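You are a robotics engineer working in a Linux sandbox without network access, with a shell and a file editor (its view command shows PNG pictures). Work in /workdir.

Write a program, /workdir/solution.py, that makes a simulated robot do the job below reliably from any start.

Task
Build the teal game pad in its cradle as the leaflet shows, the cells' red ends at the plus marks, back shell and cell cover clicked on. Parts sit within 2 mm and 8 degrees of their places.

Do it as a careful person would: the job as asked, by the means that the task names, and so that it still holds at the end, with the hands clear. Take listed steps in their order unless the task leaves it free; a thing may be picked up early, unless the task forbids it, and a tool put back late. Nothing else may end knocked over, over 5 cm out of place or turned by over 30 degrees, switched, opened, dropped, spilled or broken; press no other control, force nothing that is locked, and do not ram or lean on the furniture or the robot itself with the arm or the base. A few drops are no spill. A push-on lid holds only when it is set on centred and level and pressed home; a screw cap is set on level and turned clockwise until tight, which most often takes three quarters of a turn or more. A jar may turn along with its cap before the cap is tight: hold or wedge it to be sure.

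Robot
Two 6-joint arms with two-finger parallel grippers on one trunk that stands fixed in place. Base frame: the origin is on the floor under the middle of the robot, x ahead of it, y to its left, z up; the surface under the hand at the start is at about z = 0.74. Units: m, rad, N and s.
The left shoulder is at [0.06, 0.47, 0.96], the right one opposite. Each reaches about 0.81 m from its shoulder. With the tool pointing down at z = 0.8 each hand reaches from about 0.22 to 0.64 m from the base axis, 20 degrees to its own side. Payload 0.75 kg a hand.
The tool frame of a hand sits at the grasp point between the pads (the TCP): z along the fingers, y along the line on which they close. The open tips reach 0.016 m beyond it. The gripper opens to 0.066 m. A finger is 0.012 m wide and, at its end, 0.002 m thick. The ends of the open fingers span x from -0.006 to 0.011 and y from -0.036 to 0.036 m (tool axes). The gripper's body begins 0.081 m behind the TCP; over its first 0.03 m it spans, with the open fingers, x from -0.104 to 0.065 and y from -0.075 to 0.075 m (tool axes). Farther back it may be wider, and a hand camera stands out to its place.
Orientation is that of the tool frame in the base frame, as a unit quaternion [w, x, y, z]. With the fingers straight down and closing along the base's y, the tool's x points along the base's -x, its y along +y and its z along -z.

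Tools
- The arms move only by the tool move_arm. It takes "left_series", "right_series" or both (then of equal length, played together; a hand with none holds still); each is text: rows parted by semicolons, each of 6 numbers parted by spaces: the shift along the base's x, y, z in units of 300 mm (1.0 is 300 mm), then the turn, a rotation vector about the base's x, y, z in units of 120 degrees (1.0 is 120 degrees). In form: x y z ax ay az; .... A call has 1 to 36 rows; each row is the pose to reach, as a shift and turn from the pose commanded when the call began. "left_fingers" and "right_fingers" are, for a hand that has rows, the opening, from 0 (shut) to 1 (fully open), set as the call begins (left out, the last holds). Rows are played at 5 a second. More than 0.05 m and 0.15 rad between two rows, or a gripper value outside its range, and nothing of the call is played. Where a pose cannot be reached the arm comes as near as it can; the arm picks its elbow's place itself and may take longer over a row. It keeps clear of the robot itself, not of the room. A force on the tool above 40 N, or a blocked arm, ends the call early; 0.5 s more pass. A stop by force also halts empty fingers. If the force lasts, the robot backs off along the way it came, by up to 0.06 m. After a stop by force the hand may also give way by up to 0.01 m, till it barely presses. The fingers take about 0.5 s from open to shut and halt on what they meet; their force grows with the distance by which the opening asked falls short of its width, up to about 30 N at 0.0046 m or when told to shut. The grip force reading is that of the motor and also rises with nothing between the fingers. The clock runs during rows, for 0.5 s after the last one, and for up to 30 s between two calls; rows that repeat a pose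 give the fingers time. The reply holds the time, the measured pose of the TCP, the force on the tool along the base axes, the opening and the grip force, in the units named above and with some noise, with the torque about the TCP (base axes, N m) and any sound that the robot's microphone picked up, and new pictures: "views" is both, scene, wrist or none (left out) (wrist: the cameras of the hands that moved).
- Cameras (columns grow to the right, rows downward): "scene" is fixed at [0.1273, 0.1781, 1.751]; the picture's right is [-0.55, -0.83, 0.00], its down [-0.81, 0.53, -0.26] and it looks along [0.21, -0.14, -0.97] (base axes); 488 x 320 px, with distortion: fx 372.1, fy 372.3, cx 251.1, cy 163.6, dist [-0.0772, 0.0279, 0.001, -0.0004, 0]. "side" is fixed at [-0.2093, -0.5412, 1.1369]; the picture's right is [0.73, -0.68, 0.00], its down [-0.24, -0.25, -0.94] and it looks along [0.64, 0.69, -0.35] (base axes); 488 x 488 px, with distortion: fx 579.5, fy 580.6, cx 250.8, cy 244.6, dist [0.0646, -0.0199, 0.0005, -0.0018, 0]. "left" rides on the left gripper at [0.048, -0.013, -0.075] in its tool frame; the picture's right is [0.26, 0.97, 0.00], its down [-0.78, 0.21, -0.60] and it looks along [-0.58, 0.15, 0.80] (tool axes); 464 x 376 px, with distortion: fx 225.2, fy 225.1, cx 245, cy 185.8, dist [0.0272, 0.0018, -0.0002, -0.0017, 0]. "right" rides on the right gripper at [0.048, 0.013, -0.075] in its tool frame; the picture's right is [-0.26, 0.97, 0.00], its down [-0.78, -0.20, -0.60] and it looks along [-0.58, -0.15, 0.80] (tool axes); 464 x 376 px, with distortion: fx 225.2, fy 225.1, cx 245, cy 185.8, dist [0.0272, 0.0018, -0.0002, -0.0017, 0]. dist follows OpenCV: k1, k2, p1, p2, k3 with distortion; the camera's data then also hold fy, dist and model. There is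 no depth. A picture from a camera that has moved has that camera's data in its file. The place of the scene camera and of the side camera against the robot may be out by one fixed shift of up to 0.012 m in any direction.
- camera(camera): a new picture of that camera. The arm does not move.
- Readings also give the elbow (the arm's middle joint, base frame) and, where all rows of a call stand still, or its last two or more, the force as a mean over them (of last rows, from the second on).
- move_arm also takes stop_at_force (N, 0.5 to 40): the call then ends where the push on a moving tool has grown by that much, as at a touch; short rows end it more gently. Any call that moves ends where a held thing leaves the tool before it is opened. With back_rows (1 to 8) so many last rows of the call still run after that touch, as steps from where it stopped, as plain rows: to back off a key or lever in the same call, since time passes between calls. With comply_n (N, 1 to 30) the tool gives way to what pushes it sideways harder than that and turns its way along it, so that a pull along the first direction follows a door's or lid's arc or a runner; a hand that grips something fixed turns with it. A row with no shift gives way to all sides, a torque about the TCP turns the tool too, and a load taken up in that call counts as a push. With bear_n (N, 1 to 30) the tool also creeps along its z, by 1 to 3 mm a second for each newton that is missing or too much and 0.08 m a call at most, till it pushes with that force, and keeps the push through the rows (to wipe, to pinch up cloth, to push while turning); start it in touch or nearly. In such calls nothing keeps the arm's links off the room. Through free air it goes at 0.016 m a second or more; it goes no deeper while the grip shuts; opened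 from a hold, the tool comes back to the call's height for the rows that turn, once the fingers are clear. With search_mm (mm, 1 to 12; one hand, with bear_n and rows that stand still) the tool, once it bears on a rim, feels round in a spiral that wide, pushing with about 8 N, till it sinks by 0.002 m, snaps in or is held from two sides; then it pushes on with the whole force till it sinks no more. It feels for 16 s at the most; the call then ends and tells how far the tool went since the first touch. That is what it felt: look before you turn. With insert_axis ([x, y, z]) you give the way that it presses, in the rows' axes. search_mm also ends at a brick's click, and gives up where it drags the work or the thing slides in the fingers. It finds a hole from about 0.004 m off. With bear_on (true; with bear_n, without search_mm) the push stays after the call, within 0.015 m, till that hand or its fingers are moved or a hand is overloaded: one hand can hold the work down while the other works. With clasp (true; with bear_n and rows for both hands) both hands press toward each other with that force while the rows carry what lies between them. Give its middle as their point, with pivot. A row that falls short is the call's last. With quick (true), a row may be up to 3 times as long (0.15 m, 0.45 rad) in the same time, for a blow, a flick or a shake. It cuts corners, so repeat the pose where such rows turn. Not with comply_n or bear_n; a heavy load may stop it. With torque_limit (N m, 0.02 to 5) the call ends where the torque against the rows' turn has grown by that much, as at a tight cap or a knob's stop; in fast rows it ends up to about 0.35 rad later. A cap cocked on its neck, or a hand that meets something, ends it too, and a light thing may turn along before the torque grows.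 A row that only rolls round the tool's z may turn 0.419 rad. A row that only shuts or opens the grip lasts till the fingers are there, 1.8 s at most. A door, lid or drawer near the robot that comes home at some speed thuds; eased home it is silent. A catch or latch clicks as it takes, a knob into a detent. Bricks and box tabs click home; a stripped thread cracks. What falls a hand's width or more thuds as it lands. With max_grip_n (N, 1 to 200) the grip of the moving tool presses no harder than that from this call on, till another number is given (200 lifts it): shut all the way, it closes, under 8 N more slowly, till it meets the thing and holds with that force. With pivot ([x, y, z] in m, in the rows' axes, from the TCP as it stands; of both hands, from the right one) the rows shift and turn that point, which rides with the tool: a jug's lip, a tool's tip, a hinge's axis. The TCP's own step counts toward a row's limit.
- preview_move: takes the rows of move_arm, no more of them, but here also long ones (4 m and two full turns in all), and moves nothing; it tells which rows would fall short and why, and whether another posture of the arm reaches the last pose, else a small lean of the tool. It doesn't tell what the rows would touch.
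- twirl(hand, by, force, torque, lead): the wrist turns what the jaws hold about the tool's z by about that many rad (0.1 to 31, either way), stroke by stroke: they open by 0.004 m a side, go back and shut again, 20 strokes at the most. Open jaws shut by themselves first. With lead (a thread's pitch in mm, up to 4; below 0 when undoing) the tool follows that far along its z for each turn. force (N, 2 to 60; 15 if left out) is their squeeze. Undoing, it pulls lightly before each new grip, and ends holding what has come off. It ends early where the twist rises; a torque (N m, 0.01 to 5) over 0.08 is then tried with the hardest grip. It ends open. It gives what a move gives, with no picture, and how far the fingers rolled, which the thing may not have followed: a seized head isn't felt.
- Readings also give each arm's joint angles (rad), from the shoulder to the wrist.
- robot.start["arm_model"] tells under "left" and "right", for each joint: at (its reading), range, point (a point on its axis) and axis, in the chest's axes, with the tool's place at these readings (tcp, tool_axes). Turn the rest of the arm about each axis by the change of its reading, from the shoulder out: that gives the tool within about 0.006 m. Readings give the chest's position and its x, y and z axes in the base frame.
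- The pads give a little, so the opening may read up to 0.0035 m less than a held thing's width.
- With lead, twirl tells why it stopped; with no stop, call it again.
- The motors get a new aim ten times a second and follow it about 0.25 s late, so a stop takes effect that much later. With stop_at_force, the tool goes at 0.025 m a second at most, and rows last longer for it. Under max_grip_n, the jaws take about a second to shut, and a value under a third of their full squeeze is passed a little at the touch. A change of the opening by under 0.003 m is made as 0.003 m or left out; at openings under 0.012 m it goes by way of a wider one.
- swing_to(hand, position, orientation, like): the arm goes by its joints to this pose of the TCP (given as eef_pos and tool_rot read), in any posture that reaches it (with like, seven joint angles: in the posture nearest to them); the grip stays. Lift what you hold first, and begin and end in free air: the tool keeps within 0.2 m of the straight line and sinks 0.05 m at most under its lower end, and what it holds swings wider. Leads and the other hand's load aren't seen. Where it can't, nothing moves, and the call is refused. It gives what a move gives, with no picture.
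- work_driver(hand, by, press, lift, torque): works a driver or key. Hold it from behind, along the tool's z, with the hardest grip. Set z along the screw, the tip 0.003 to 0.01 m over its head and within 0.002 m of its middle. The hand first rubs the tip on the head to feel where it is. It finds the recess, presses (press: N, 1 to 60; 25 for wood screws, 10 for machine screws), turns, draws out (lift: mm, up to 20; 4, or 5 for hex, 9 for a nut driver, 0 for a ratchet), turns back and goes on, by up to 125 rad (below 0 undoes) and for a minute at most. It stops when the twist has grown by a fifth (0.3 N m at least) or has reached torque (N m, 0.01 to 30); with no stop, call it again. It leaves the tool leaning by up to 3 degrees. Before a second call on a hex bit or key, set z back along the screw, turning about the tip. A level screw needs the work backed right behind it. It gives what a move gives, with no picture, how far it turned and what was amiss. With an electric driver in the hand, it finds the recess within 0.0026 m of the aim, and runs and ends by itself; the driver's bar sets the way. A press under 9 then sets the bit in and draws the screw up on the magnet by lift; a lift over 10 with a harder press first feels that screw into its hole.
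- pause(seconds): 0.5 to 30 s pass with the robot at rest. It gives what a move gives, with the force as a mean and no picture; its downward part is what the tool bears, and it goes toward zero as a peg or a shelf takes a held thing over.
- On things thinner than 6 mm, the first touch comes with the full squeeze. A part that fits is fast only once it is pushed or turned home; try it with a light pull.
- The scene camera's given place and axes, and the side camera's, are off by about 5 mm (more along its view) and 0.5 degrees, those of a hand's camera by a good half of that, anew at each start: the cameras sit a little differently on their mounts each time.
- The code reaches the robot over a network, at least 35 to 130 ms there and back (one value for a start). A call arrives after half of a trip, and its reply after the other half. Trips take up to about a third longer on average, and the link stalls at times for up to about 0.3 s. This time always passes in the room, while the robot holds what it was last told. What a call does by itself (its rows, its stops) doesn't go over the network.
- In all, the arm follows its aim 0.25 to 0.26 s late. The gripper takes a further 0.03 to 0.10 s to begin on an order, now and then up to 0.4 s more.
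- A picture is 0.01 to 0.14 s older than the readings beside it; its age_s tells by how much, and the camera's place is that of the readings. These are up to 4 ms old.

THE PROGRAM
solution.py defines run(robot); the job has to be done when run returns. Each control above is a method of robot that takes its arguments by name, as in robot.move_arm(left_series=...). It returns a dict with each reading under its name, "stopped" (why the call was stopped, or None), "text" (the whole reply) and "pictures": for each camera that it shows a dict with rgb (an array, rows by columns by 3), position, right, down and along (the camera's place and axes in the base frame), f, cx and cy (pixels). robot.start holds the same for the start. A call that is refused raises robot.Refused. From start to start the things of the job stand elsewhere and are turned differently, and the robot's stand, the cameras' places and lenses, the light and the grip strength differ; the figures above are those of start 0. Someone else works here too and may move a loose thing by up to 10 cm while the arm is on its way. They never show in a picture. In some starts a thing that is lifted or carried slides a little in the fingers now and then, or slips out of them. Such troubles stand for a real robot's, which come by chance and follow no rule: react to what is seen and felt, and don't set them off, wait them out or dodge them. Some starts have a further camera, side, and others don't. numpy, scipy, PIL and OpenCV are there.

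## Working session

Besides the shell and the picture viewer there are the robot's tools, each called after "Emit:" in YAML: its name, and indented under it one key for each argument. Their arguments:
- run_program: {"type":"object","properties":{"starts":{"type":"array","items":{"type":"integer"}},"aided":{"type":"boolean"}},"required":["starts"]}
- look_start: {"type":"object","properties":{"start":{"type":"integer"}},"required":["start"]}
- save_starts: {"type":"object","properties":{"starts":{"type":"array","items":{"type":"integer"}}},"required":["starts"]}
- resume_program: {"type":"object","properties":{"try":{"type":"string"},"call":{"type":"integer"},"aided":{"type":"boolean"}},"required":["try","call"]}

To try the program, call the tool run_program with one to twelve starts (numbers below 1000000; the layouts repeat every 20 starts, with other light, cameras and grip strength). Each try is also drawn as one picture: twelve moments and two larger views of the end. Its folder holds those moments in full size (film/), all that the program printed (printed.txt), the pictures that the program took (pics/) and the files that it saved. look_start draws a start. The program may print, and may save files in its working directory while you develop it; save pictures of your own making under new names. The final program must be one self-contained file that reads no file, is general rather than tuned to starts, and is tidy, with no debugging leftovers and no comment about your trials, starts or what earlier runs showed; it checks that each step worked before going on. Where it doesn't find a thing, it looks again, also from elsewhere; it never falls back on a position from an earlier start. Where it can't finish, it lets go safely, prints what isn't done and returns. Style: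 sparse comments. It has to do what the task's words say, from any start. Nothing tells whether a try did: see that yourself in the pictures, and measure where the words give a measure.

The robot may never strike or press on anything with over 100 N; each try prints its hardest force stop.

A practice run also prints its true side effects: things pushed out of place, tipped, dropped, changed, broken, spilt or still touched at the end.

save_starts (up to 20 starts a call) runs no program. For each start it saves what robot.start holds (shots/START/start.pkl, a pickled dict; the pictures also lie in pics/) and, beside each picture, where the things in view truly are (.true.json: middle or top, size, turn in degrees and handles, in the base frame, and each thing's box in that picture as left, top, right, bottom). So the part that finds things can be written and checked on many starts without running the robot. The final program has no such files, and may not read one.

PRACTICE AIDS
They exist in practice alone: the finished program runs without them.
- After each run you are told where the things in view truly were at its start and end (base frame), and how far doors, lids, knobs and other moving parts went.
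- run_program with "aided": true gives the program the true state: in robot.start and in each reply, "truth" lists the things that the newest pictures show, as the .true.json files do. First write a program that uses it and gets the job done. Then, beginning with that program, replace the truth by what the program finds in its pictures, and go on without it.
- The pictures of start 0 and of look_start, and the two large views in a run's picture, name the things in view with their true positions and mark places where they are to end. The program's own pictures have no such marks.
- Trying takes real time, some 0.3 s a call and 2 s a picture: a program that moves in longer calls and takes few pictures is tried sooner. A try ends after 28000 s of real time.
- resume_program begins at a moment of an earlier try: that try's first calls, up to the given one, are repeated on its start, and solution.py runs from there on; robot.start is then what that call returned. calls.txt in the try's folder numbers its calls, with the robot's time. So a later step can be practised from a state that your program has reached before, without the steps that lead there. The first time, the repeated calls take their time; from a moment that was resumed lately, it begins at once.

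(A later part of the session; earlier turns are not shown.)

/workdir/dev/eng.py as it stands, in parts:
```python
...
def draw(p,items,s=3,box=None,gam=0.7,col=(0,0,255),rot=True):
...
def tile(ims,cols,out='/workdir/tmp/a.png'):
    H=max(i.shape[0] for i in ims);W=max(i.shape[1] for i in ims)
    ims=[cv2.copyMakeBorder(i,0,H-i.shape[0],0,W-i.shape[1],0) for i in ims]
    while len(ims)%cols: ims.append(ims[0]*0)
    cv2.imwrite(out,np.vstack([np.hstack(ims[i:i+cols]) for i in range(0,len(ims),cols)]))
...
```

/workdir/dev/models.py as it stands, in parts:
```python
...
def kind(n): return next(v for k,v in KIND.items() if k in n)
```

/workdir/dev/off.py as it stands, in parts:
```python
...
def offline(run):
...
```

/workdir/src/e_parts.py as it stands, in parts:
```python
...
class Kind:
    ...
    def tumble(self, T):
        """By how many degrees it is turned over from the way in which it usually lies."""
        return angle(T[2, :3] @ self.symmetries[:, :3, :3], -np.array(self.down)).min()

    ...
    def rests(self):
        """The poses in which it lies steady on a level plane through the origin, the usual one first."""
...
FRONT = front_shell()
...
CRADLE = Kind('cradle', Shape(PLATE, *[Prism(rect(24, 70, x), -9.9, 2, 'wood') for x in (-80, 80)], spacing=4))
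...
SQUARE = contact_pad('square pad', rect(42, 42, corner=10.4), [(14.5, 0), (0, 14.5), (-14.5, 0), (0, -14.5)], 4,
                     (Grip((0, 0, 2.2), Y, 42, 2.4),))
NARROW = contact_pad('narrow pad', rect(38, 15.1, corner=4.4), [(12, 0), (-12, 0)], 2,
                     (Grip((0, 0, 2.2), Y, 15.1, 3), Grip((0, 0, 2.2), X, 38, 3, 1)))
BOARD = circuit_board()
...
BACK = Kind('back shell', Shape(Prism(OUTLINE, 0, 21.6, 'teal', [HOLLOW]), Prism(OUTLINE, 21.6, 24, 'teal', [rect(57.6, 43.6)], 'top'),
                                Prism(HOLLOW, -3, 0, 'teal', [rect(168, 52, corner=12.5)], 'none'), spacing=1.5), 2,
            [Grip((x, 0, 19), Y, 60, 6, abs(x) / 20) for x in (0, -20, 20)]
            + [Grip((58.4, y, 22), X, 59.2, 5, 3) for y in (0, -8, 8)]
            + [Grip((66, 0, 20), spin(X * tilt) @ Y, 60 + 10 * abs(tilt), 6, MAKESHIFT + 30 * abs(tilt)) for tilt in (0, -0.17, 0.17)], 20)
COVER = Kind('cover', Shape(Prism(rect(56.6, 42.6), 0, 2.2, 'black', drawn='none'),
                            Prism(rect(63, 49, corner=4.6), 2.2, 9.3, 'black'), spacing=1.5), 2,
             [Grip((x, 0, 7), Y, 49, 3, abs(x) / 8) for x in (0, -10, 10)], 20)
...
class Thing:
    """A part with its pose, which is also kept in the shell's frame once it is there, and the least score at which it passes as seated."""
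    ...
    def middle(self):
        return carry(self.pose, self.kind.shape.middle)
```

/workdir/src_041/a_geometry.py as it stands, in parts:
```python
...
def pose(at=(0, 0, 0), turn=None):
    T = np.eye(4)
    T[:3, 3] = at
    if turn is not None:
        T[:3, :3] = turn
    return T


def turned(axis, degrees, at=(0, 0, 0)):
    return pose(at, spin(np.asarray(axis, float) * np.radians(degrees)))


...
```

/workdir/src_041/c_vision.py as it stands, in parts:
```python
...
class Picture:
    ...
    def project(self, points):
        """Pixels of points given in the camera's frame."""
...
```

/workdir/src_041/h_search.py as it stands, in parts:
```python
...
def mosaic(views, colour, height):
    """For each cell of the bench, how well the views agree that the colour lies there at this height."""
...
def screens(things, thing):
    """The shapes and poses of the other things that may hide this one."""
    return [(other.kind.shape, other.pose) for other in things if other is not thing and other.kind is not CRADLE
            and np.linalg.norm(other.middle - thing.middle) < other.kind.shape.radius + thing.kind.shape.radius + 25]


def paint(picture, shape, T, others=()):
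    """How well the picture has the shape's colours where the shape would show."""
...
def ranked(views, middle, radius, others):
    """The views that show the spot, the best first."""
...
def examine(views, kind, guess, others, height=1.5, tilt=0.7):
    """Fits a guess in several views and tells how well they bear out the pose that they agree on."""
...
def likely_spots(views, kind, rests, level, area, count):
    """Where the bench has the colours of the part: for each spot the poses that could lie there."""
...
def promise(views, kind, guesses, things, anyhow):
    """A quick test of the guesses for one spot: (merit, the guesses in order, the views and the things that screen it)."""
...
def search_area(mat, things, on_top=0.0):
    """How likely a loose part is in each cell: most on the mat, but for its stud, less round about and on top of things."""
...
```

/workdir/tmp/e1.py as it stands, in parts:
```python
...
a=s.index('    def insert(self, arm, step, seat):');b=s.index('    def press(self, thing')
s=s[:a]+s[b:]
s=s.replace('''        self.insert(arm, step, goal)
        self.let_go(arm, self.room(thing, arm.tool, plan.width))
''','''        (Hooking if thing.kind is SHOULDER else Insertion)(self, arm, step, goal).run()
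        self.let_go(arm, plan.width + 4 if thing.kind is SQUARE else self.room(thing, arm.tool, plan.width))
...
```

View /workdir/sheet.png

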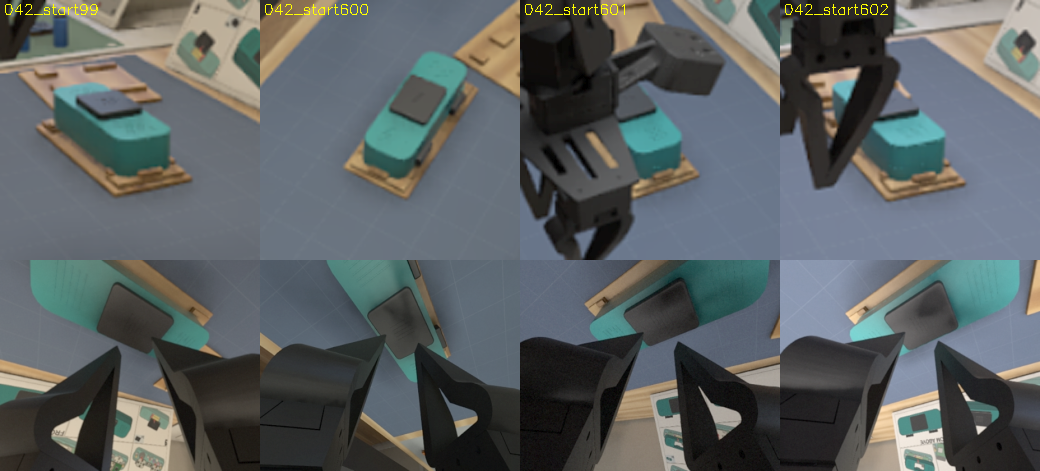

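```bash
cd /workdir; cat src/h_search.py; cat dev/sheet.py; ls runs/042_start97/pics | tail -190 | grep png | tr '\n' ' '
```

```text
# ---------------------------------------------------------------- search

# Ranges of hue, chroma and value; glare leaves the first two as they are.
COLOURS = {'orange': (17, 27, 75, 255, 150, 999), 'purple': (268, 278, 42, 120, 100, 200), 'pink': (-26, -16, 60, 135, 150, 999),
           'white': (20, 70, 3, 26, 195, 999), 'grey': (-20, 50, 0, 13, 140, 185), 'black': (0, 360, 0, 5, 0, 52),
           'brass': (38, 50, 65, 255, 95, 999), 'yellow': (45, 54, 70, 255, 110, 999), 'red': (-8, 10, 55, 255, 80, 999),
           'green': (118, 146, 22, 62, 55, 115), 'holder': (32, 46, 15, 30, 150, 200), 'pad': (25, 70, 3, 20, 165, 205),
           'teal': (172, 180, 32, 100, 75, 145), 'mat': (212, 228, 17, 31, 70, 105)}
MAT_COLOUR = np.array([67, 76, 92])
PITCH = 2.0
BENCH = np.stack(np.meshgrid(np.arange(150, 850, PITCH), np.arange(-580, 540, PITCH), indexing='ij'), -1)


def shade_at(way):
    """How dark the hand's shadow may make a spot that lies this far from the camera."""
    return np.clip((way ** 2).sum(-1) / 205 ** 2, 0.5, 1)


def likeness(colours, name, shade=1.0):
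    h0, h1, c0, c1, v0, v1 = COLOURS[name]
    c0, v0 = c0 * shade, v0 * shade
    hue, chroma, value = np.moveaxis(colours, -1, 0)
    off_hue = np.sin(np.radians(np.minimum(abs((hue - (h0 + h1) / 2 + 180) % 360 - 180) - (h1 - h0) / 2, 90)))
    misses = (off_hue * chroma / (9 - 6 * shade + 0.015 * chroma), np.maximum(c0 - chroma, chroma - c1) / (3 + 0.08 * chroma),
              np.maximum(v0 - value, value - v1) / (10 + 0.2 * value))
    return np.exp(-0.5 * sum(np.maximum(miss, 0) ** 2 for miss in misses))


def balance(views, mat):
    """Sets each view's gains so that the mat has its standard colour."""
    points = BENCH[::5, ::5][(abs(BENCH[::5, ::5] - mat) < MAT / 2 - 30).all(2)]
    points, logs = np.c_[points, np.full(len(points), TABLE)], {}
    for view in views:
        pixels = view.pixels(points)
        shown = view.clear(pixels) & (unit(points - view.pose[:3, 3]) @ view.pose[:3, 2] > 0.5)
        logs[view] = np.log(sample(view.smooth, pixels)[shown] + 1)
    for view in views:
        usual = np.vstack([own for other, own in logs.items() if other.arm is view.arm])
        cast = np.ptp(usual - np.log(MAT_COLOUR), axis=1)
        usual = np.median(usual[cast < np.percentile(cast, 15) + 0.1], 0)
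        alike = logs[view][np.ptp(logs[view] - usual, axis=1) < 0.25]
        view.gain = (MAT_COLOUR / np.exp(np.median(alike, 0) if len(alike) > 40 else usual)).astype(np.float32)


def bench_cells(points):
    at = np.clip(np.round((points[..., :2] - BENCH[0, 0]) / PITCH), 0, np.array(BENCH.shape[:2]) - 1).astype(int)
    return at[..., 0], at[..., 1]


def footprint(thing, margin):
    cells = np.zeros(BENCH.shape[:2], np.uint8)
    cells[bench_cells(carry(thing.pose, thing.kind.shape.skin[0]))] = 1
    return cv2.dilate(cells, np.ones((2 * int(margin / PITCH) + 1,) * 2)) > 0


def ground(things):
    """For each cell of the bench, the height of what a part would lie on."""
    heights = np.zeros(BENCH.shape[:2], np.uint8)
    for thing in things:
        points = carry(thing.pose, thing.kind.shape.skin[0])
        np.maximum.at(heights, bench_cells(points), np.maximum(points[:, 2] - TABLE, 0).round().astype(np.uint8))
    return TABLE + cv2.medianBlur(heights, 13)


def mosaic(views, colour, height):
    """For each cell of the bench, how well the views agree that the colour lies there at this height."""
    size = BENCH.shape[1::-1]
    coarse = cv2.resize(BENCH, (size[0] // 5, size[1] // 5))
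    coarse = np.dstack([coarse, cv2.resize(height + np.zeros(BENCH.shape[:2]), coarse.shape[1::-1])])
    total, weights = np.zeros(BENCH.shape[:2]), np.full(BENCH.shape[:2], 1e-3)
    for view in views:
        way = view.pose[:3, 3] - coarse
        weight = unit(way)[..., 2] ** 6 * 200 ** 2 / (way ** 2).sum(-1) * (way @ view.pose[:3, 2] < -30)
        pixels = cv2.resize(view.pixels(coarse).astype(np.float32), size)
        weight = cv2.resize(weight, size)
        used = weight > 0.002
        used[used] = view.clear(pixels[used])
        total[used] += weight[used] * likeness(view.colours(pixels)[used], colour, cv2.resize(shade_at(way), size)[used])
        weights[used] += weight[used]
    return (total / weights).astype(np.float32)


def peaks(response, count, apart):
    """The cells of the highest peaks."""
    top = (response == cv2.dilate(response, np.ones((2 * int(apart / PITCH) + 1,) * 2))) & (response > 0.08)
    return np.argwhere(top)[np.argsort(-response[top])[:count]]


def plan_view(shape, T):
    """For each colour that the shape shows from above: its cells, its height and the cells round about."""
    points, colours = carry(T, shape.skin[0]), np.array([p.colour for p in shape.prisms])[shape.skin[2] - 1]
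    half = int(np.linalg.norm(points[:, :2], axis=1).max() / PITCH) + 6
    top = np.full((2 * half + 1,) * 2, -1)
    order = np.argsort(points[:, 2])
    top[tuple(np.round(points[order, :2] / PITCH).astype(int).T + half)] = order
    near = cv2.dilate((top >= 0).astype(np.uint8), cv2.getStructuringElement(cv2.MORPH_ELLIPSE, (9, 9))) > 0
    return {name: (own, points[top[own], 2].mean(), near & ~own)
            for name in COLOURS if (own := (top >= 0) & (colours[top] == name)).sum() > 0.12 * (top >= 0).sum()}


def screens(things, thing):
    """The shapes and poses of the other things that may hide this one."""
    return [(other.kind.shape, other.pose) for other in things if other is not thing and other.kind is not CRADLE
            and np.linalg.norm(other.middle - thing.middle) < other.kind.shape.radius + thing.kind.shape.radius + 25]


def paint(picture, shape, T, others=()):
    """How well the picture has the shape's colours where the shape would show."""
    points, normals, numbers = (a[:600] for a in shape.skin)
    eye = carry(inverse(T), picture.pose[:3, 3])
    weight = np.maximum((normals * unit(eye - points)).sum(1), 0) * (0.25 + np.maximum(normals @ T[2, :3], 0) ** 2)
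    pixels = picture.pixels(carry(T, points))
    weight *= picture.clear(pixels) & ~shape.hides(points + 0.7 * normals, eye)
    for other, U in others:
        weight *= ~other.hides(carry(inverse(U) @ T, points), carry(inverse(U), picture.pose[:3, 3]))
    colours, names = picture.colours(pixels), np.array([p.colour for p in shape.prisms])[numbers - 1]
    heights = points @ T[2, :3]
    shade = np.where(heights < heights.max() - 0.5, 0.5, 1) * shade_at(eye - points)
    shares = [(np.sqrt(weight[own].sum()), np.average(likeness(colours[own], name, shade[own]), 0, weight[own]))
              for name in COLOURS if weight[own := names == name].sum() > 2]
    return np.average([share for _, share in shares], weights=[size for size, _ in shares]) if shares else 0.0


def ranked(views, middle, radius, others):
    """The views that show the spot, the best first."""
    points = middle + 0.7 * radius * about(Z, np.arange(8) * np.pi / 4)[..., 0]

    def worth(view):
        eye = view.pose[:3, 3]
        shown = view.clear(view.pixels(points)) & ((points - eye) @ view.pose[:3, 2] > 30)
        for other, U in others:
            shown &= ~other.hides(carry(inverse(U), points), carry(inverse(U), eye))
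        return shown.mean() ** 2 * (eye - middle)[2] ** 0.5 / np.linalg.norm(eye - middle) ** 1.5

    worths = np.array([worth(view) for view in views])
    return [views[k] for k in np.argsort(-worths) if worths[k] > 0.3 * worths.max()]


def looseness(kind, T, across, height, tilt, yaw):
    """A prior for a fit that keeps a round part from rolling about its own axis."""
    prior = doubt(across, height, tilt, yaw)
    prior[3:, 3:] += (kind.turns == ROUND or kind is CROSS) * 1e5 * np.outer(T[:3, 2], T[:3, 2])
    return prior


@dataclass
class Find:
    score: float
    thing: Thing
    sightings: list

    @property
    def evidence(self):
        return sum(seen.evidence for seen in self.sightings)


def examine(views, kind, guess, others, height=1.5, tilt=0.7):
    """Fits a guess in several views and tells how well they bear out the pose that they agree on."""
    loose, T, information, sightings = looseness(kind, guess, 6, height, tilt, 10), guess, np.zeros((6, 6)), []
    for view in views:
        start = sweep(view, kind.shape, T, 3, others)[1]
        seen = fit(view, kind.shape, start, loose, (3, 2, 1.5, 1), others, T)
        sightings.append(seen)
        weight = trust(seen) * seen.support ** 2
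        information += weight
        T = nudged(T, np.linalg.solve(information + 0.1 * loose, weight @ difference(seen.pose, T)))
    tight, scores = looseness(kind, T, 0.5, 0.5, 0.3, 1.5), []
    for view in views:
        seen = fit(view, kind.shape, T, tight, (1.5, 1), others)
        scores.append(seen.support * np.sqrt(paint(view, kind.shape, seen.pose, others)))
    return Find(np.mean(sorted(scores)[len(scores) // 4:]) * min(1, 0.6 + 0.2 * len(scores)), Thing(kind, T), sightings)


def end_for_end(thing):
    middle = thing.kind.shape.middle
    return thing.pose @ turned(X, 180, middle) @ pose(-middle)


def overlap(thing, other):
    points, normals, _ = (a[:600] for a in thing.kind.shape.skin)
    T = inverse(other.pose) @ lifted(thing.pose, 2.5 * (other.kind is FRONT))
    return (other.kind.shape.inside(carry(T, points - 0.6 * normals)) > 0).mean() > 0.15


def likely_spots(views, kind, rests, level, area, count):
    """Where the bench has the colours of the part: for each spot the poses that could lie there."""
    shape, images, poses, responses = kind.shape, {}, [], []
    for rest in rests:
        for yaw in np.arange(0, 360 / (kind.turns if abs(rest[2, 2]) > 0.999 else 1), np.clip(300 / shape.radius, 6, 20)):
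            poses.append(turned(Z, yaw) @ rest)
            matches = [np.zeros(area.shape, np.float32)]
            for name, (own, height, beside) in plan_view(shape, poses[-1]).items():
                if name not in images:
                    images[name] = mosaic(views, name, level + 0.9 * height)
                matches.append(cv2.filter2D(images[name], -1, own / own.sum() - beside / beside.sum()))
            responses.append(np.clip(255 * area * sum(matches) / max(len(matches) - 1, 1), 0, 255).astype(np.uint8))
    reach = 1 if len(rests) == 1 else round(0.7 * shape.radius / PITCH)
    responses, spots = np.pad(responses, ((0, 0), (reach, reach), (reach, reach))), []
    shifts = PITCH * (np.argwhere(np.ones((2 * reach + 1,) * 2)) - reach)
    for row, column in peaks(responses.max(0)[reach:-reach, reach:-reach] / 255, count, 0.8 * shape.radius):
        there = responses[:, row:row + 2 * reach + 1, column:column + 2 * reach + 1].reshape(len(poses), -1)
        spots.append([shifted(poses[k], np.r_[BENCH[row, column] + shifts[there[k].argmax()], np.broadcast_to(level, area.shape)[row, column]])
                      for k in np.flatnonzero(there.max(1) > (0.8 if shape.radius > 20 else 0.55) * there.max())])
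    return spots


def leanings(T):
    """Poses in which a flat thing at T may lean on something."""
    for axis, degrees in ((X, 0), (X, 11), (X, -11), (X, 24), (X, -24), (Y, 9), (Y, -9)):
        yield lifted(T @ turned(axis, degrees), (24 if axis is X else 60) * abs(np.sin(np.radians(degrees))))


def settled(thing):
    """The pose nearest to the thing's in which it lies the usual way on its level."""
    kind = thing.kind
    T = turned(Z, heading(thing.pose @ inverse(kind.rests[0]))) @ lifted(kind.rests[0], kind.level)
    return shifted(T, (thing.middle - carry(T, kind.shape.middle)) * (1, 1, 0))


def agreement(views, shape, T, others):
    """A quick measure of how well the views bear out a guess."""
    checks = [(view, *sweep(view, shape, T, 4, others)) for view in views[:3]]
    return np.mean([edges * np.sqrt(paint(view, shape, U, others)) for view, edges, U in checks])


def promise(views, kind, guesses, things, anyhow):
    """A quick test of the guesses for one spot: (merit, the guesses in order, the views and the things that screen it)."""
    shape = kind.shape
    if anyhow:
        relief = Relief(things, guesses[0][:3, 3])
        guesses += [lifted(T, rise) for T in guesses if (rise := relief.footing(shape, T)) > 3]
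    thing = Thing(kind, max(guesses, key=lambda T: carry(T, shape.middle)[2]))
    if kind is BOARD:
        guesses = [U for T in guesses for U in leanings(T)]
    others = screens(things, thing)
    good = ranked(views, thing.middle, shape.radius, others)[:4]
    if not good:
        return 0.0, [], good, others
    swept = [T for _, T in sorted((sweep(good[0], shape, T, 4 + shape.radius / 8, others) for T in guesses), key=lambda item: -item[0])]
    return agreement(good, shape, swept[0], others), swept, good, others


def refined(views, kind, finds, others):
    """The best of the finds at one spot, given that the part may lean on something or lie end for end."""
    best = max(finds, key=lambda find: find.score ** 0.3 * find.evidence)
    twins = [best.thing.pose] + [end_for_end(best.thing)] * (kind in (*SMALL_KEYS, SQUARE, NARROW))
    level = [examine(views, kind, T, others, 3, 8) for T in twins * (kind in SMALL_KEYS)]
    leaning = [examine(views, kind, examine(views, kind, T, others, 8, 15).thing.pose, others, 8, 15) for T in twins]
    for find in leaning:
        find.score *= 0.9
    return max([best, *level, *leaning], key=lambda find: find.score * find.evidence)


def search(views, kind, things, area, anyhow=False):
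    """The likeliest places of a kind of part, the best first; the area weighs each cell of the bench.

    It looks for parts that lie the usual way on their level, or else for those that lie anyhow and on anything."""
    shape, found = kind.shape, []
    rests, level = (kind.rests, ground(things)) if anyhow else (kind.rests[:1], kind.level)
    spots = likely_spots(views, kind, rests, level, area, 4 if shape.radius > 60 else 12 if shape.radius > 20 else 40 + 20 * anyhow)
    promises = sorted((promise(views, kind, spot, things, anyhow) for spot in spots), key=lambda item: -item[0])
    for _, guesses, good, others in promises[:7 + 5 * anyhow]:
        if anyhow:
            guesses = sorted(guesses[:45], key=lambda T: -agreement(good, shape, T, others))
        rivals = []
        for T in guesses[:min(6 + 4 * anyhow, 1 + len(guesses) // 5 + 3 * anyhow)]:
            raised = carry(T, shape.corners)[:, 2].min() > kind.level + 1
            rivals.append(examine(good, kind, T, others, *((8, 8) if raised or kind is BOARD else (1.5, 0.7))))
            if rivals[-1].score < 0.15:
                break
        found += [refined(good, kind, rivals, others)] if anyhow and rivals else rivals
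    for find in found:
        sunk = max(TABLE - 3.5 - carry(find.thing.pose, shape.corners)[:, 2].min(), 0)
        find.score *= area[bench_cells(find.thing.middle)] * (0.92 if kind.tumble(find.thing.pose) > FALLEN else 1) / (1 + sunk / 8)
    return assign(found, things, lambda kind: len(found))


def assign(finds, things, wanted):
    """The best of the finds that leave each other and the things room, as many of each kind as are wanted."""
    chosen = []
    for find in sorted(finds, key=lambda find: -find.score):
        kind, taken = find.thing.kind, [other.thing for other in chosen]
        if sum(other.kind is kind for other in taken) < wanted(kind) and not any(
                overlap(find.thing, other) for other in things + taken):
            chosen.append(find)
    return chosen


def search_area(mat, things, on_top=0.0):
    """How likely a loose part is in each cell: most on the mat, but for its stud, less round about and on top of things."""
    x, y = np.moveaxis(BENCH - mat, -1, 0)
    area = np.select([(x < -260) | (x > 300) | (y < -500) | (y > 400) | (BENCH[..., 0] < TRUNK + 12),
                      (x > 210) | (y > 335) | (y < -430), y < -335, np.hypot(x - 180, y + 305) < 9], [0, 0.7, 0.9, 0.65], 1)
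    for thing in things:
        if thing.kind is not BOARD:
            area[footprint(thing, 0)] *= on_top
    return area


def find_mat(views):
    """The middle of the blue mat and a map of where it lies bare."""
    bare = mosaic(views, 'mat', TABLE)
    response = cv2.blur(bare, tuple(int(side / PITCH) | 1 for side in MAT[::-1]), borderType=cv2.BORDER_CONSTANT)
    return BENCH[np.unravel_index(response.argmax(), response.shape)], bare


def needed(kind):
    return sum(step.kind is kind for step in STEPS)


def find_parts(views, mat, things, groups):
    """Finds the parts group by group; the kinds of one group compete for the places."""
    finds = []
    for group in groups:
        known = things + [find.thing for find in finds]
        area = search_area(mat, known)
        rivals = [find for kind in group for find in search(views, kind, known, area) if find.score > 0.25]
        finds += assign(rivals, known, needed)
        for kind in group:  # dev
            trace('found', kind.name, *[f"{f.score:.2f}{'*' if any(f is g for g in finds) else ''}@{f.thing.middle.round().astype(int)}" for f in rivals if f.thing.kind is kind][:needed(kind) + 2])  # dev
    return finds
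import sys,glob,cv2,numpy as np
run,a,b=sys.argv[1],int(sys.argv[2]),int(sys.argv[3])
o=eval('dict('+(sys.argv[4] if len(sys.argv)>4 else '')+')')
step=o.get('step',1);cols=o.get('cols',5);box=o.get('box');s=o.get('s',0.6)
fs=[f for f in sorted(glob.glob(f'runs/{run}/pics/*.png'),key=lambda f:int(f.split('/')[-1].split('_')[0])) if a<=int(f.split('/')[-1].split('_')[0])<=b]
if 'only' in o: fs=[f for f in fs if int(f.split('/')[-1].split('_')[0]) in o['only']]
fs=fs[::step];ims=[]
for f in fs:
    im=cv2.imread(f)
    if box: im=im[box[1]:box[3],box[0]:box[2]]
    im=(255*(im/255.)**o.get('gam',0.7)).astype(np.uint8)
    im=cv2.resize(im,None,fx=s,fy=s,interpolation=cv2.INTER_AREA if s<1 else cv2.INTER_CUBIC)
    cv2.putText(im,f.split('/')[-1][:-4],(3,14),0,0.5,(0,255,255),1);ims.append(im)
while len(ims)%cols: ims.append(np.zeros_like(ims[0]))
cv2.imwrite('/workdir/sheet.png',np.vstack([np.hstack(ims[i:i+cols]) for i in range(0,len(ims),cols)]));print(len(fs))
525_left.png 526_left.png 527_left.png 528_left.png 529_left.png 530_left.png 531_left.png 532_left.png 535_left.png 536_left.png 538_left.png 539_left.png 540_left.png 541_left.png 542_left.png 543_left.png 544_left.png 545_left.png 546_left.png 547_left.png 549_left.png 550_left.png 551_left.png 552_left.png 553_left.png 555_left.png 556_left.png 558_left.png 559_left.png 560_left.png 561_left.png 562_left.png 563_left.png 564_left.png 565_left.png 566_left.png 567_left.png 568_left.png 569_left.png 571_left.png 572_left.png 573_left.png 574_left.png 575_left.png 576_left.png 577_left.png 579_left.png 580_left.png 581_left.png 582_left.png 583_left.png 584_left.png 585_left.png 586_left.png 587_left.png 588_left.png 589_left.png 590_left.png 591_left.png 592_left.png 593_left.png 594_left.png 599_left.png 600_left.png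 601_left.png 602_left.png 603_left.png 604_left.png 606_left.png 607_left.png 608_left.png 609_left.png 610_left.png 611_left.png 612_left.png 614_left.png 615_left.png 616_left.png 617_left.png 618_left.png 619_left.png 620_left.png 622_left.png 623_left.png 628_left.png 629_left.png 630_left.png 631_left.png 632_left.png 633_left.png 635_left.png 636_left.png 637_left.png 638_left.png 639_left.png 
```

```bash
cd /workdir; python dev/sheet.py 042_start97 440 540 "cols=7,s=0.5,step=2"
```

```text
41
```

View /workdir/sheet.png

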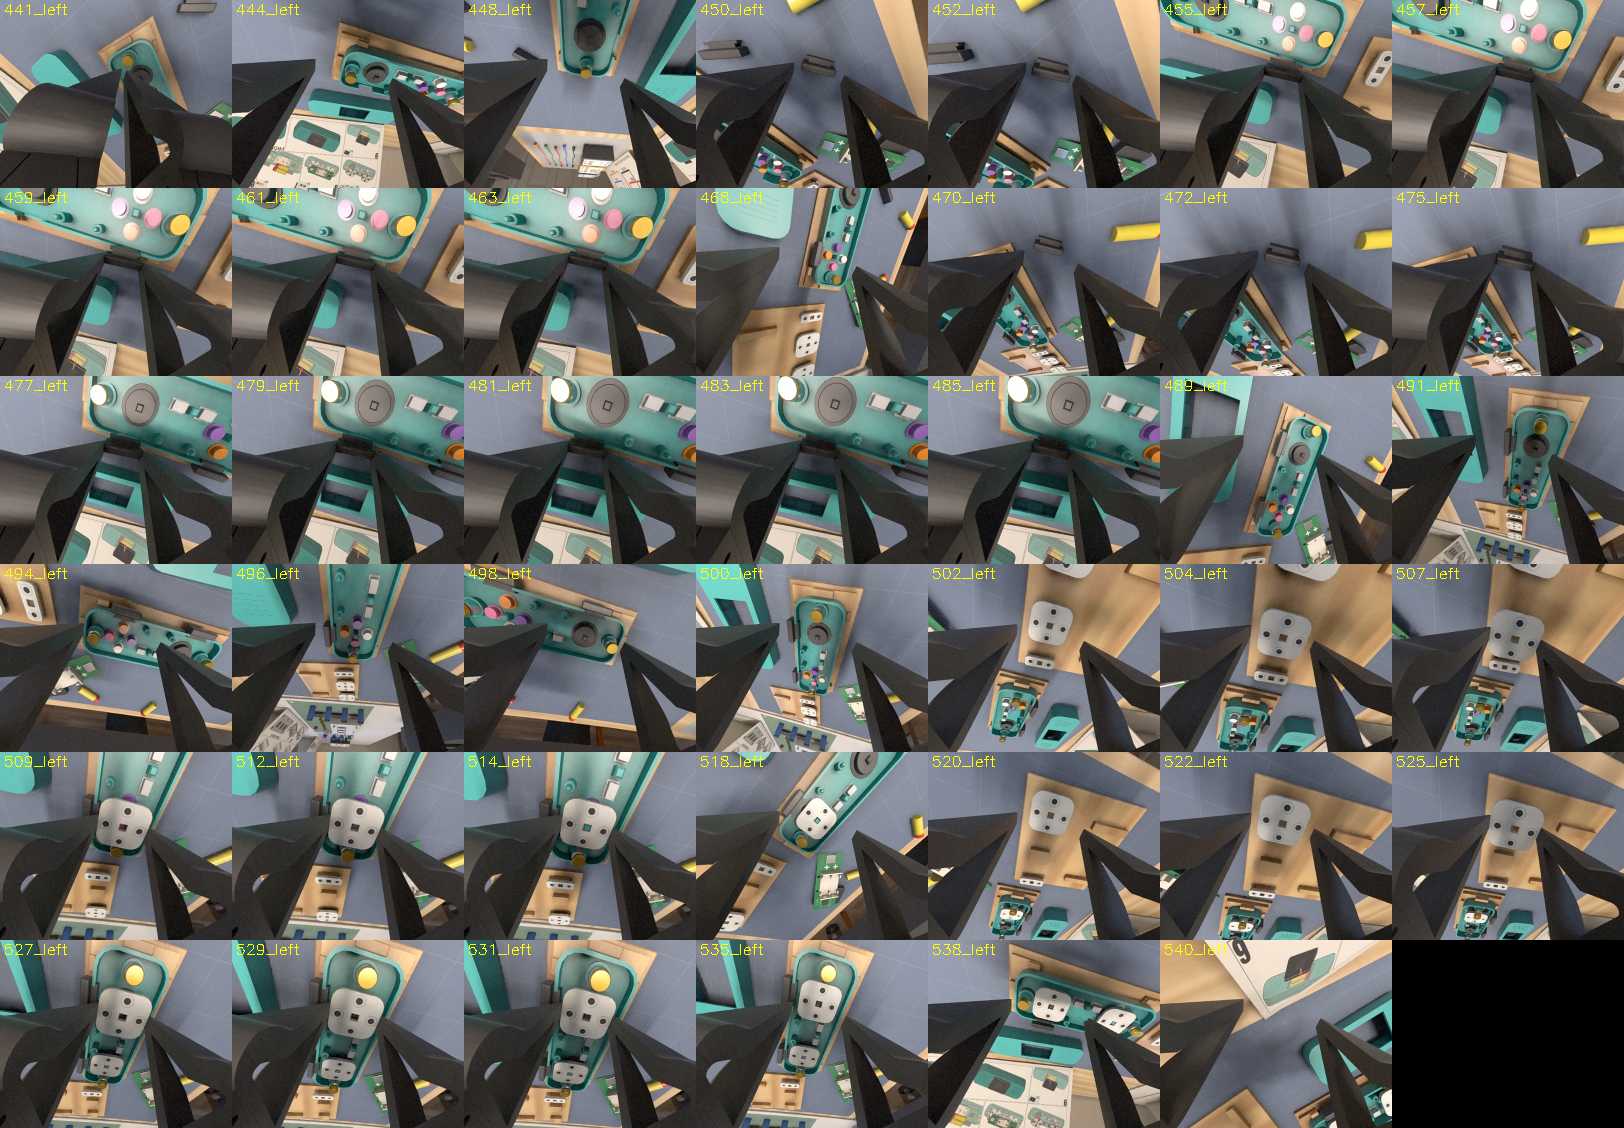

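```bash
cd /workdir; cat dev/eng.py; cat > dev/t120.py <<'E'
exec(open('/workdir/dev/off.py').read())
job=offline('042_start97')
for t in job.things: print(t.kind.name,t.middle.round(1),t.sure,round(t.kind.tumble(t.pose)))
print(job.mat)
E
time python dev/t120.py 2>&1 | tail -70 | cut -c1-220; python dev/sheet.py 042_start97 538 639 "cols=8,s=0.45,step=2"
```

```text
import sys,glob,pickle,json,time
for _f in sorted(glob.glob('/workdir/src/*.py')):
    exec(compile(open(_f).read(),_f,'exec'))
def trace(*a): pass
def record(*a): pass
def shown(*a): pass
np.set_printoptions(precision=2,suppress=True,linewidth=200)
def getviews(run):
    out=[]
    for l in pickle.load(open(f'/workdir/runs/{run}/log.pkl','rb')):
        if l['tag']=='view':
            p=Picture(l['r']['pictures'][l['side']]);p.side=l['side'];p.r=l['r'];p.cmd=l['cmd'];p.run=run;p.gap=l['r'][l['side']+'_finger_gap']*1000;out.append(p)
    return out
def loadpic(path):
    c=json.load(open(path.replace('.png','.json')));c['rgb']=cv2.imread(path)[:,:,::-1].copy();return Picture(c)
def draw(p,items,s=3,box=None,gam=0.7,col=(0,0,255),rot=True):
    im=(255*(p.rgb[:,:,::-1]/255.)**gam).astype(np.uint8)
    x0,y0,x1,y1=[int(v) for v in box] if box is not None else (0,0,*p.size)
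    M=np.array([[s,0,-s*x0+(s-1)/2],[0,s,-s*y0+(s-1)/2]],float)
    im=cv2.warpAffine(im,M,(int((x1-x0)*s),int((y1-y0)*s)),flags=cv2.INTER_CUBIC)
    for it in items:
        if isinstance(it,tuple):
            sh,T=it[:2];k=visible_edges(p,sh,T,it[2] if len(it)>2 else ());uv=p.project(carry(T,sh.points[k]))
        else: uv=it
        for u in uv@M[:,:2].T+M[:,2]:
            if 0<=u[0]<im.shape[1]-1 and 0<=u[1]<im.shape[0]-1: im[int(u[1]):int(u[1])+2,int(u[0]):int(u[0])+2]=col
    return im[::-1,::-1].copy() if rot else im
def tile(ims,cols,out='/workdir/tmp/a.png'):
    H=max(i.shape[0] for i in ims);W=max(i.shape[1] for i in ims)
    ims=[cv2.copyMakeBorder(i,0,H-i.shape[0],0,W-i.shape[1],0) for i in ims]
    while len(ims)%cols: ims.append(ims[0]*0)
    cv2.imwrite(out,np.vstack([np.hstack(ims[i:i+cols]) for i in range(0,len(ims),cols)]))
def label(im,t): cv2.putText(im,str(t),(3,14),0,0.5,(0,255,255),1);return im
def darkmask(p):
    s=cv2.GaussianBlur(p.rgb.astype(np.float32),(0,0),1.2);mx=s.max(2);mn=s.min(2)
    m=((mx<np.percentile(mx,90)*0.5)&(mx-mn<0.3*mx+4)).astype(np.uint8)
    m=cv2.morphologyEx(m,cv2.MORPH_OPEN,np.ones((7,7)));p.masked=cv2.dilate(m,np.ones((7,7)))
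def simplefit(p,sh,T,spreads=(5,3,2,1.3,1,0.8),others=(),sig=(30,30,30,.2,.2,.2)):
    T0=T;I=np.diag(1/np.array(sig,float)**2)
    for sp in spreads:
        k=visible_edges(p,sh,T,others)
        if len(k)<8: return T,0,0
        for it in range(3):
            r,w,J=edge_equations(p,T,sh.points[k],sh.tangents[k],sp)
            d=np.zeros(6);e=difference(T0,T)
            for _ in range(3):
                W=w/(1+((r-J@d)/(0.6*sp))**2)**2
                d=np.linalg.solve(J.T@(J*W[:,None])+I,J.T@(W*r)+I@e)
            T=nudged(T,d)
    return T,float((w*(abs(r)<0.7)).mean()),len(k)
_Shape=Shape
_memo={'rec':None,'play':None}
def _along(self,a,b):
    if _memo['play'] is not None: n=next(_memo['play'])
    else:
        n=max(1,round(np.linalg.norm(b-a)/self.spacing))
        if _memo['rec'] is not None: _memo['rec'].append(n)
    return a+(b-a)*((np.arange(n)+0.5)/n)[:,None]
Shape._along=_along
def parjac(mk,par,free):
    _memo['rec']=[];sh=mk(par);cnt=_memo['rec'];_memo['rec']=None;D=[]
    for f in free:
        for e in (0.004,-0.004):
            try:
                q=dict(par);q[f]+=e;_memo['play']=iter(cnt);s2=mk(q);d=(s2.all_points-sh.all_points)[sh.kept]/e;break
            except (StopIteration,ValueError): pass
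            finally: _memo['play']=None
        D.append(d)
    return sh,np.stack(D,-1) if D else np.zeros(sh.points.shape+(0,))
def fitpar(mk,par,free,obs,spreads,verbose=True,sig=1.0):
    """obs: list of [picture,T,(prior mean T, info 6x6) or None, others]"""
    par=dict(par)
    for sp in spreads:
        sh,D=parjac(mk,par,free);n=len(free);H=np.eye(n)/sig**2*30;g=np.zeros(n);keep=[];scs=[]
        for o in obs:
            p,T=o[0],o[1];k=visible_edges(p,sh,T,o[3] if len(o)>3 else ());k=distinct_edges(p,sh,T,k) if len(k) else k
            if len(k)<10: keep.append(None);continue
            r,w,J=edge_equations(p,T,sh.points[k],sh.tangents[k],sp)
            Jp=np.einsum('ni,nik->nk',J[:,:3]@T[:3,:3],D[k]);W=w/(1+(r/(0.7*sp))**2)**2
            A=J.T@(J*W[:,None])+np.diag([.01]*3+[30]*3);b=J.T@(W*r)
            if len(o)>2 and o[2] is not None: A=A+o[2][1];b=b+o[2][1]@difference(o[2][0],T)
            B=J.T@(Jp*W[:,None]);Ai=np.linalg.inv(A)
            H+=Jp.T@(Jp*W[:,None])-B.T@Ai@B;g+=Jp.T@(W*r)-B.T@Ai@b;keep.append((Ai,b,B));scs.append((w*(abs(r)<.6)).mean())
        d=np.linalg.solve(H,g)
        for f,x in zip(free,d): par[f]=round(float(par[f]+x),3)
        for o,kp in zip(obs,keep):
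            if kp: o[1]=nudged(o[1],kp[0]@(kp[1]-kp[2]@d))
        if verbose: print(sp,round(np.mean(scs),3),round(abs(d).max(),2) if n else 0,end=' | ')
    print('\n',par);print('sd',{f:round(float(x),2) for f,x in zip(free,np.sqrt(np.diag(np.linalg.inv(H))))})
    return par
class _R: pass
def loadrun(run):
    L=pickle.load(open(f'/workdir/runs/{run}/log.pkl','rb'));r=_R();r.start=L[0]['r']
    arms={k:Arm(r,k) for k in ('left','right')};out=[]
    for l in L:
        p=arms[l['side']].note(l['r'])
        if p is not None: p.tag=l['tag'];p.l=l;p.side=l['side'];p.run=run;out.append(p)
    return arms,out
def ticks(im,s,box,step=20):
    for x in range(int(box[0])//step*step,int(box[2]),step):
        X_=int((x-box[0])*s+(s-1)/2);cv2.line(im,(X_,0),(X_,6),(0,255,255));cv2.putText(im,str(x),(X_-10,18),0,.35,(0,255,255))
    for y in range(int(box[1])//step*step,int(box[3]),step):
        Y_=int((y-box[1])*s+(s-1)/2);cv2.line(im,(0,Y_),(6,Y_),(0,255,255));cv2.putText(im,str(y),(8,Y_+4),0,.35,(0,255,255))
    return im
next /workdir/runs/042_start97/pics/069_right.png
front shell [434.9  87.1 763.6] True 0
cradle [434.9  87.1 749. ] True 0
back shell [542.7  41.  754. ] True 0
square pad [436.8 349.7 756.2] True 0
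square pad [443.5 283.5 756.1] True 0
board [330.8 209.2 754.4] True 8
cover [298.3 236.8 743.4] False 0
cell [261.2  17.5 746.2] True 1
cell [285.4 160.6 745.3] True 0
cross key [435.6 -73.  746.8] True 0
narrow pad [633.  127.8 756.7] False 0
orange key [ 480.4 -189.8  746.5] True 0
shoulder key [295.9  61.1 746.4] True 1
motor [ 322.6 -215.1  750.2] True 0
menu key [ 445.1 -128.1  745.8] True 1
shoulder key [351.5   2.  746.6] True 0
purple key [ 534.6 -170.3  746.3] True 0
pink key [ 434.7 -240.8  746. ] True 0
motor [278.2 -46.  751.6] True 0
menu key [ 496.3 -108.8  745.2] False 0
white key [632.6 149.6 748.7] False 0
[432.  88.]
43
real	0m42.330s
user	0m44.700s
sys	0m0.885s
```

View /workdir/sheet.png

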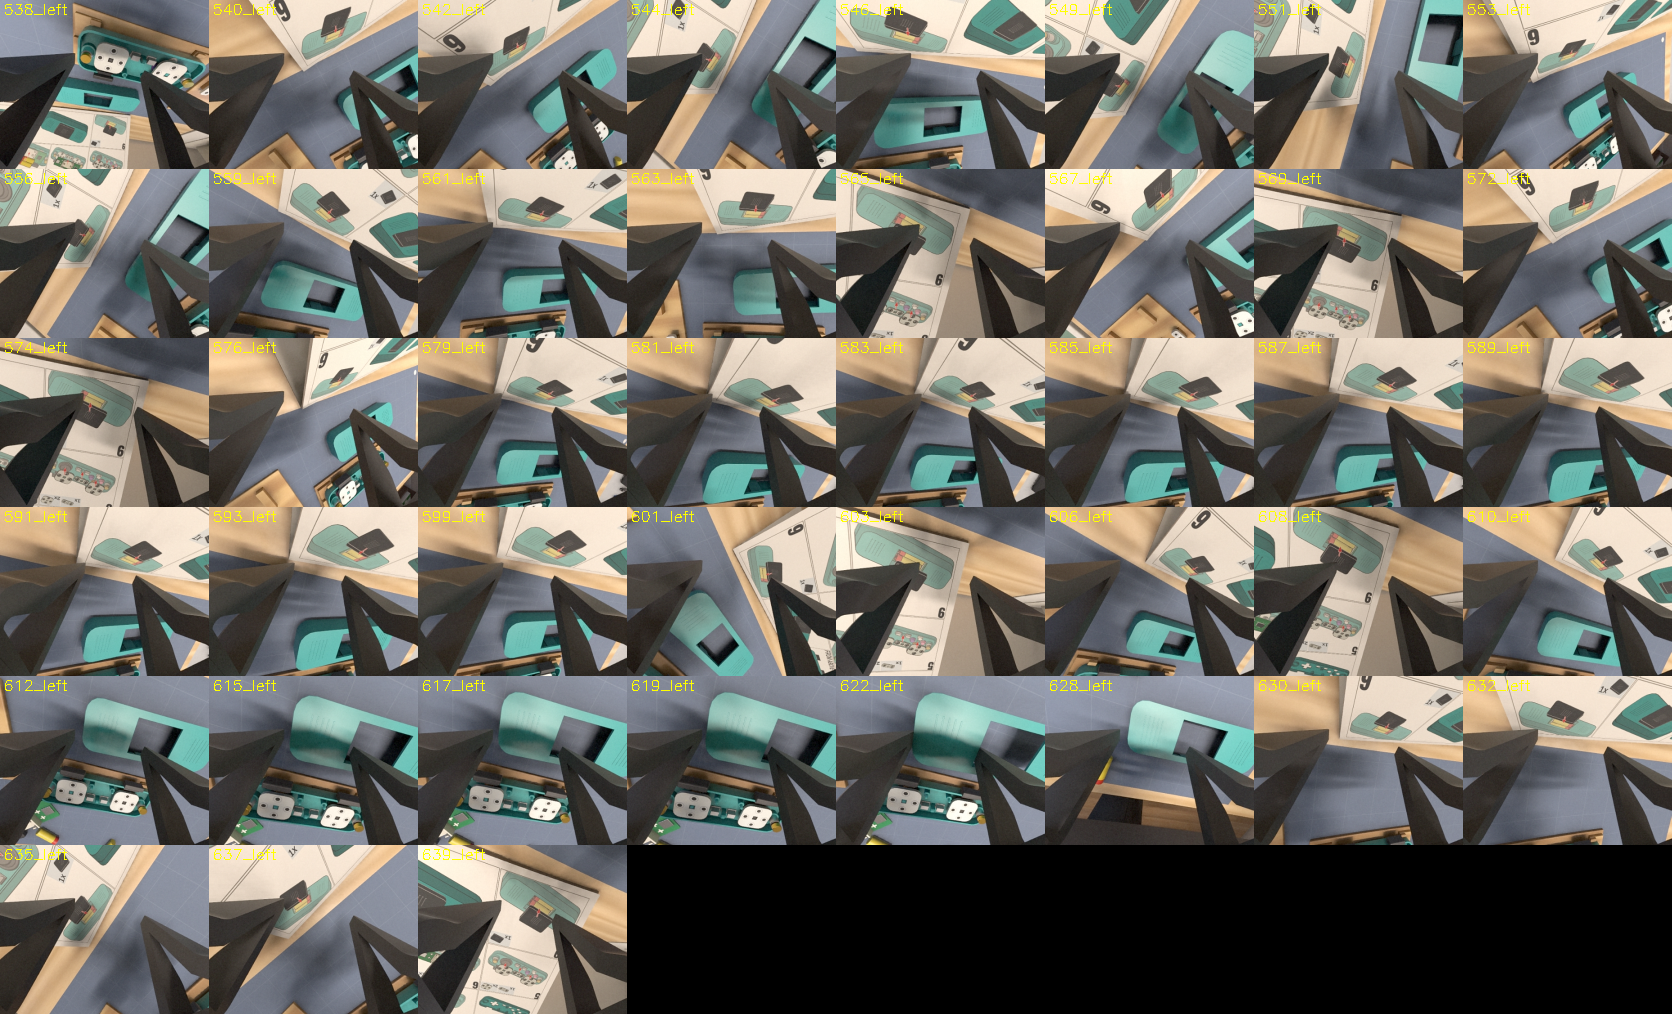

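```bash
cd /workdir; cat > dev/t121.py <<'E'
exec(open('/workdir/dev/off.py').read())
def survey_views(run):
    """survey again, keeping the views"""
    cache=f'/workdir/tmp/{run}.pkl'
    if os.path.exists(cache): os.remove(cache)
    keep={}
    fp=find_parts
    def fp2(views,mat,things,groups):
        keep['views']=views;return fp(views,mat,things,groups)
    globals()['find_parts']=fp2
    job=offline(run);globals()['find_parts']=fp
    return job,keep['views']
if __name__=='__main__':
    def trace(*a):
        if a[0]=='found': print(*a)
    job,views=survey_views('042_start97')
    known=[t for t in job.things if t.kind in (FRONT,CRADLE,BACK,SQUARE,BOARD,COVER)]
    area=search_area(job.mat,known)
    spots=likely_spots(views,NARROW,NARROW.rests[:1],NARROW.level,area,12)
    print(NARROW.shape.radius)
    for s in spots:
        p=promise(views,NARROW,s,known,False);print(s[0][:3,3],len(s),round(p[0],2))
    sq=[t for t in job.things if t.kind is SQUARE][1]
    T=turned(Z,6,(449,232,754))
    good=ranked(views,T[:3,3],19,[])[:4]
    f=examine(good,NARROW,T,screens(known,Thing(NARROW,T)));print(f.score,f.thing.middle,[s.support for s in f.sightings],[paint(v,NARROW.shape,s.pose) for v,s in zip(good,f.sightings)])
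    ims=[]
    for v,s in zip(good,f.sightings):
        u=v.project(s.pose[:3,3][None])[0];ims.append(draw(v,[(NARROW.shape,s.pose)],4,(u[0]-50,u[1]-50,u[0]+50,u[1]+50),gam=1))
    m=mosaic(views,'pad',757.5)
    ims.append(cv2.cvtColor((255*np.clip(m,0,1)).astype(np.uint8),cv2.COLOR_GRAY2BGR)[::-1,::-1].copy())
    tile(ims,3,'/workdir/sheet.png')
E
python dev/t121.py 2>&1 | cut -c1-220
```

```text
found square pad 0.74*@[438 350 756] 0.73*@[444 283 755]
found cell 0.80*@[262  17 746] 0.74*@[286 159 745]
found cross key 0.50*@[436 -73 747]
found motor 0.65*@[ 322 -216  750] 0.48*@[279 -46 751] 0.25@[253  17 749]
found pink key 0.43*@[ 435 -241  745]
found purple key 0.58*@[ 535 -171  746]
found back shell 0.86*@[543  41 754]
found board 0.72*@[331 209 754]
found square pad 0.75*@[437 350 756] 0.72*@[444 284 756]
found cover 0.39*@[298 237 743] 0.30@[ 721 -185  747]
found narrow pad 0.30*@[633 128 757]
found cell 0.80*@[261  18 746] 0.74*@[285 161 745]
found cross key 0.52*@[436 -73 747]
found shoulder key 0.70*@[296  61 746] 0.62*@[352   2 747] 0.29@[ 481 -341  749] 0.29@[203  90 748]
found motor 0.67*@[ 323 -215  750] 0.48*@[278 -46 752]
found menu key 0.64*@[ 445 -128  746] 0.42*@[ 496 -109  745]
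found pink key 0.49*@[ 435 -241  746]
found orange key 0.75*@[ 480 -190  747] 0.27@[527 355 749]
found purple key 0.58*@[ 535 -170  746]
found white key 0.31*@[633 150 749] 0.28@[ 497 -109  745]
next /workdir/runs/042_start97/pics/069_right.png
20.537891810017893
[634.05 135.99 754.  ] 3 0.41
[338.04 204.03 754.  ] 2 0.23
[336.01 191.95 754.  ] 6 0.41
[338.05 202.02 754.  ] 3 0.23
[474.01 437.95 754.  ] 2 0.36
[472.01 437.95 754.  ] 2 0.36
[510.01 435.95 754.  ] 3 0.35
[ 662.05 -175.99  754.  ] 3 0.35
[362.01 437.95 754.  ] 3 0.33
[364.01 437.95 754.  ] 3 0.33
[364.01 437.95 754.  ] 3 0.33
[362.01 437.95 754.  ] 3 0.33
0.6332198607350216 [448.51 232.02 756.25] [np.float64(0.8341266648128862), np.float64(0.8073659418267491), np.float64(0.7743784356173684), np.float64(0.8447273154932531)] [np.float64(0.37040136115513184), np.float64(0.32
```

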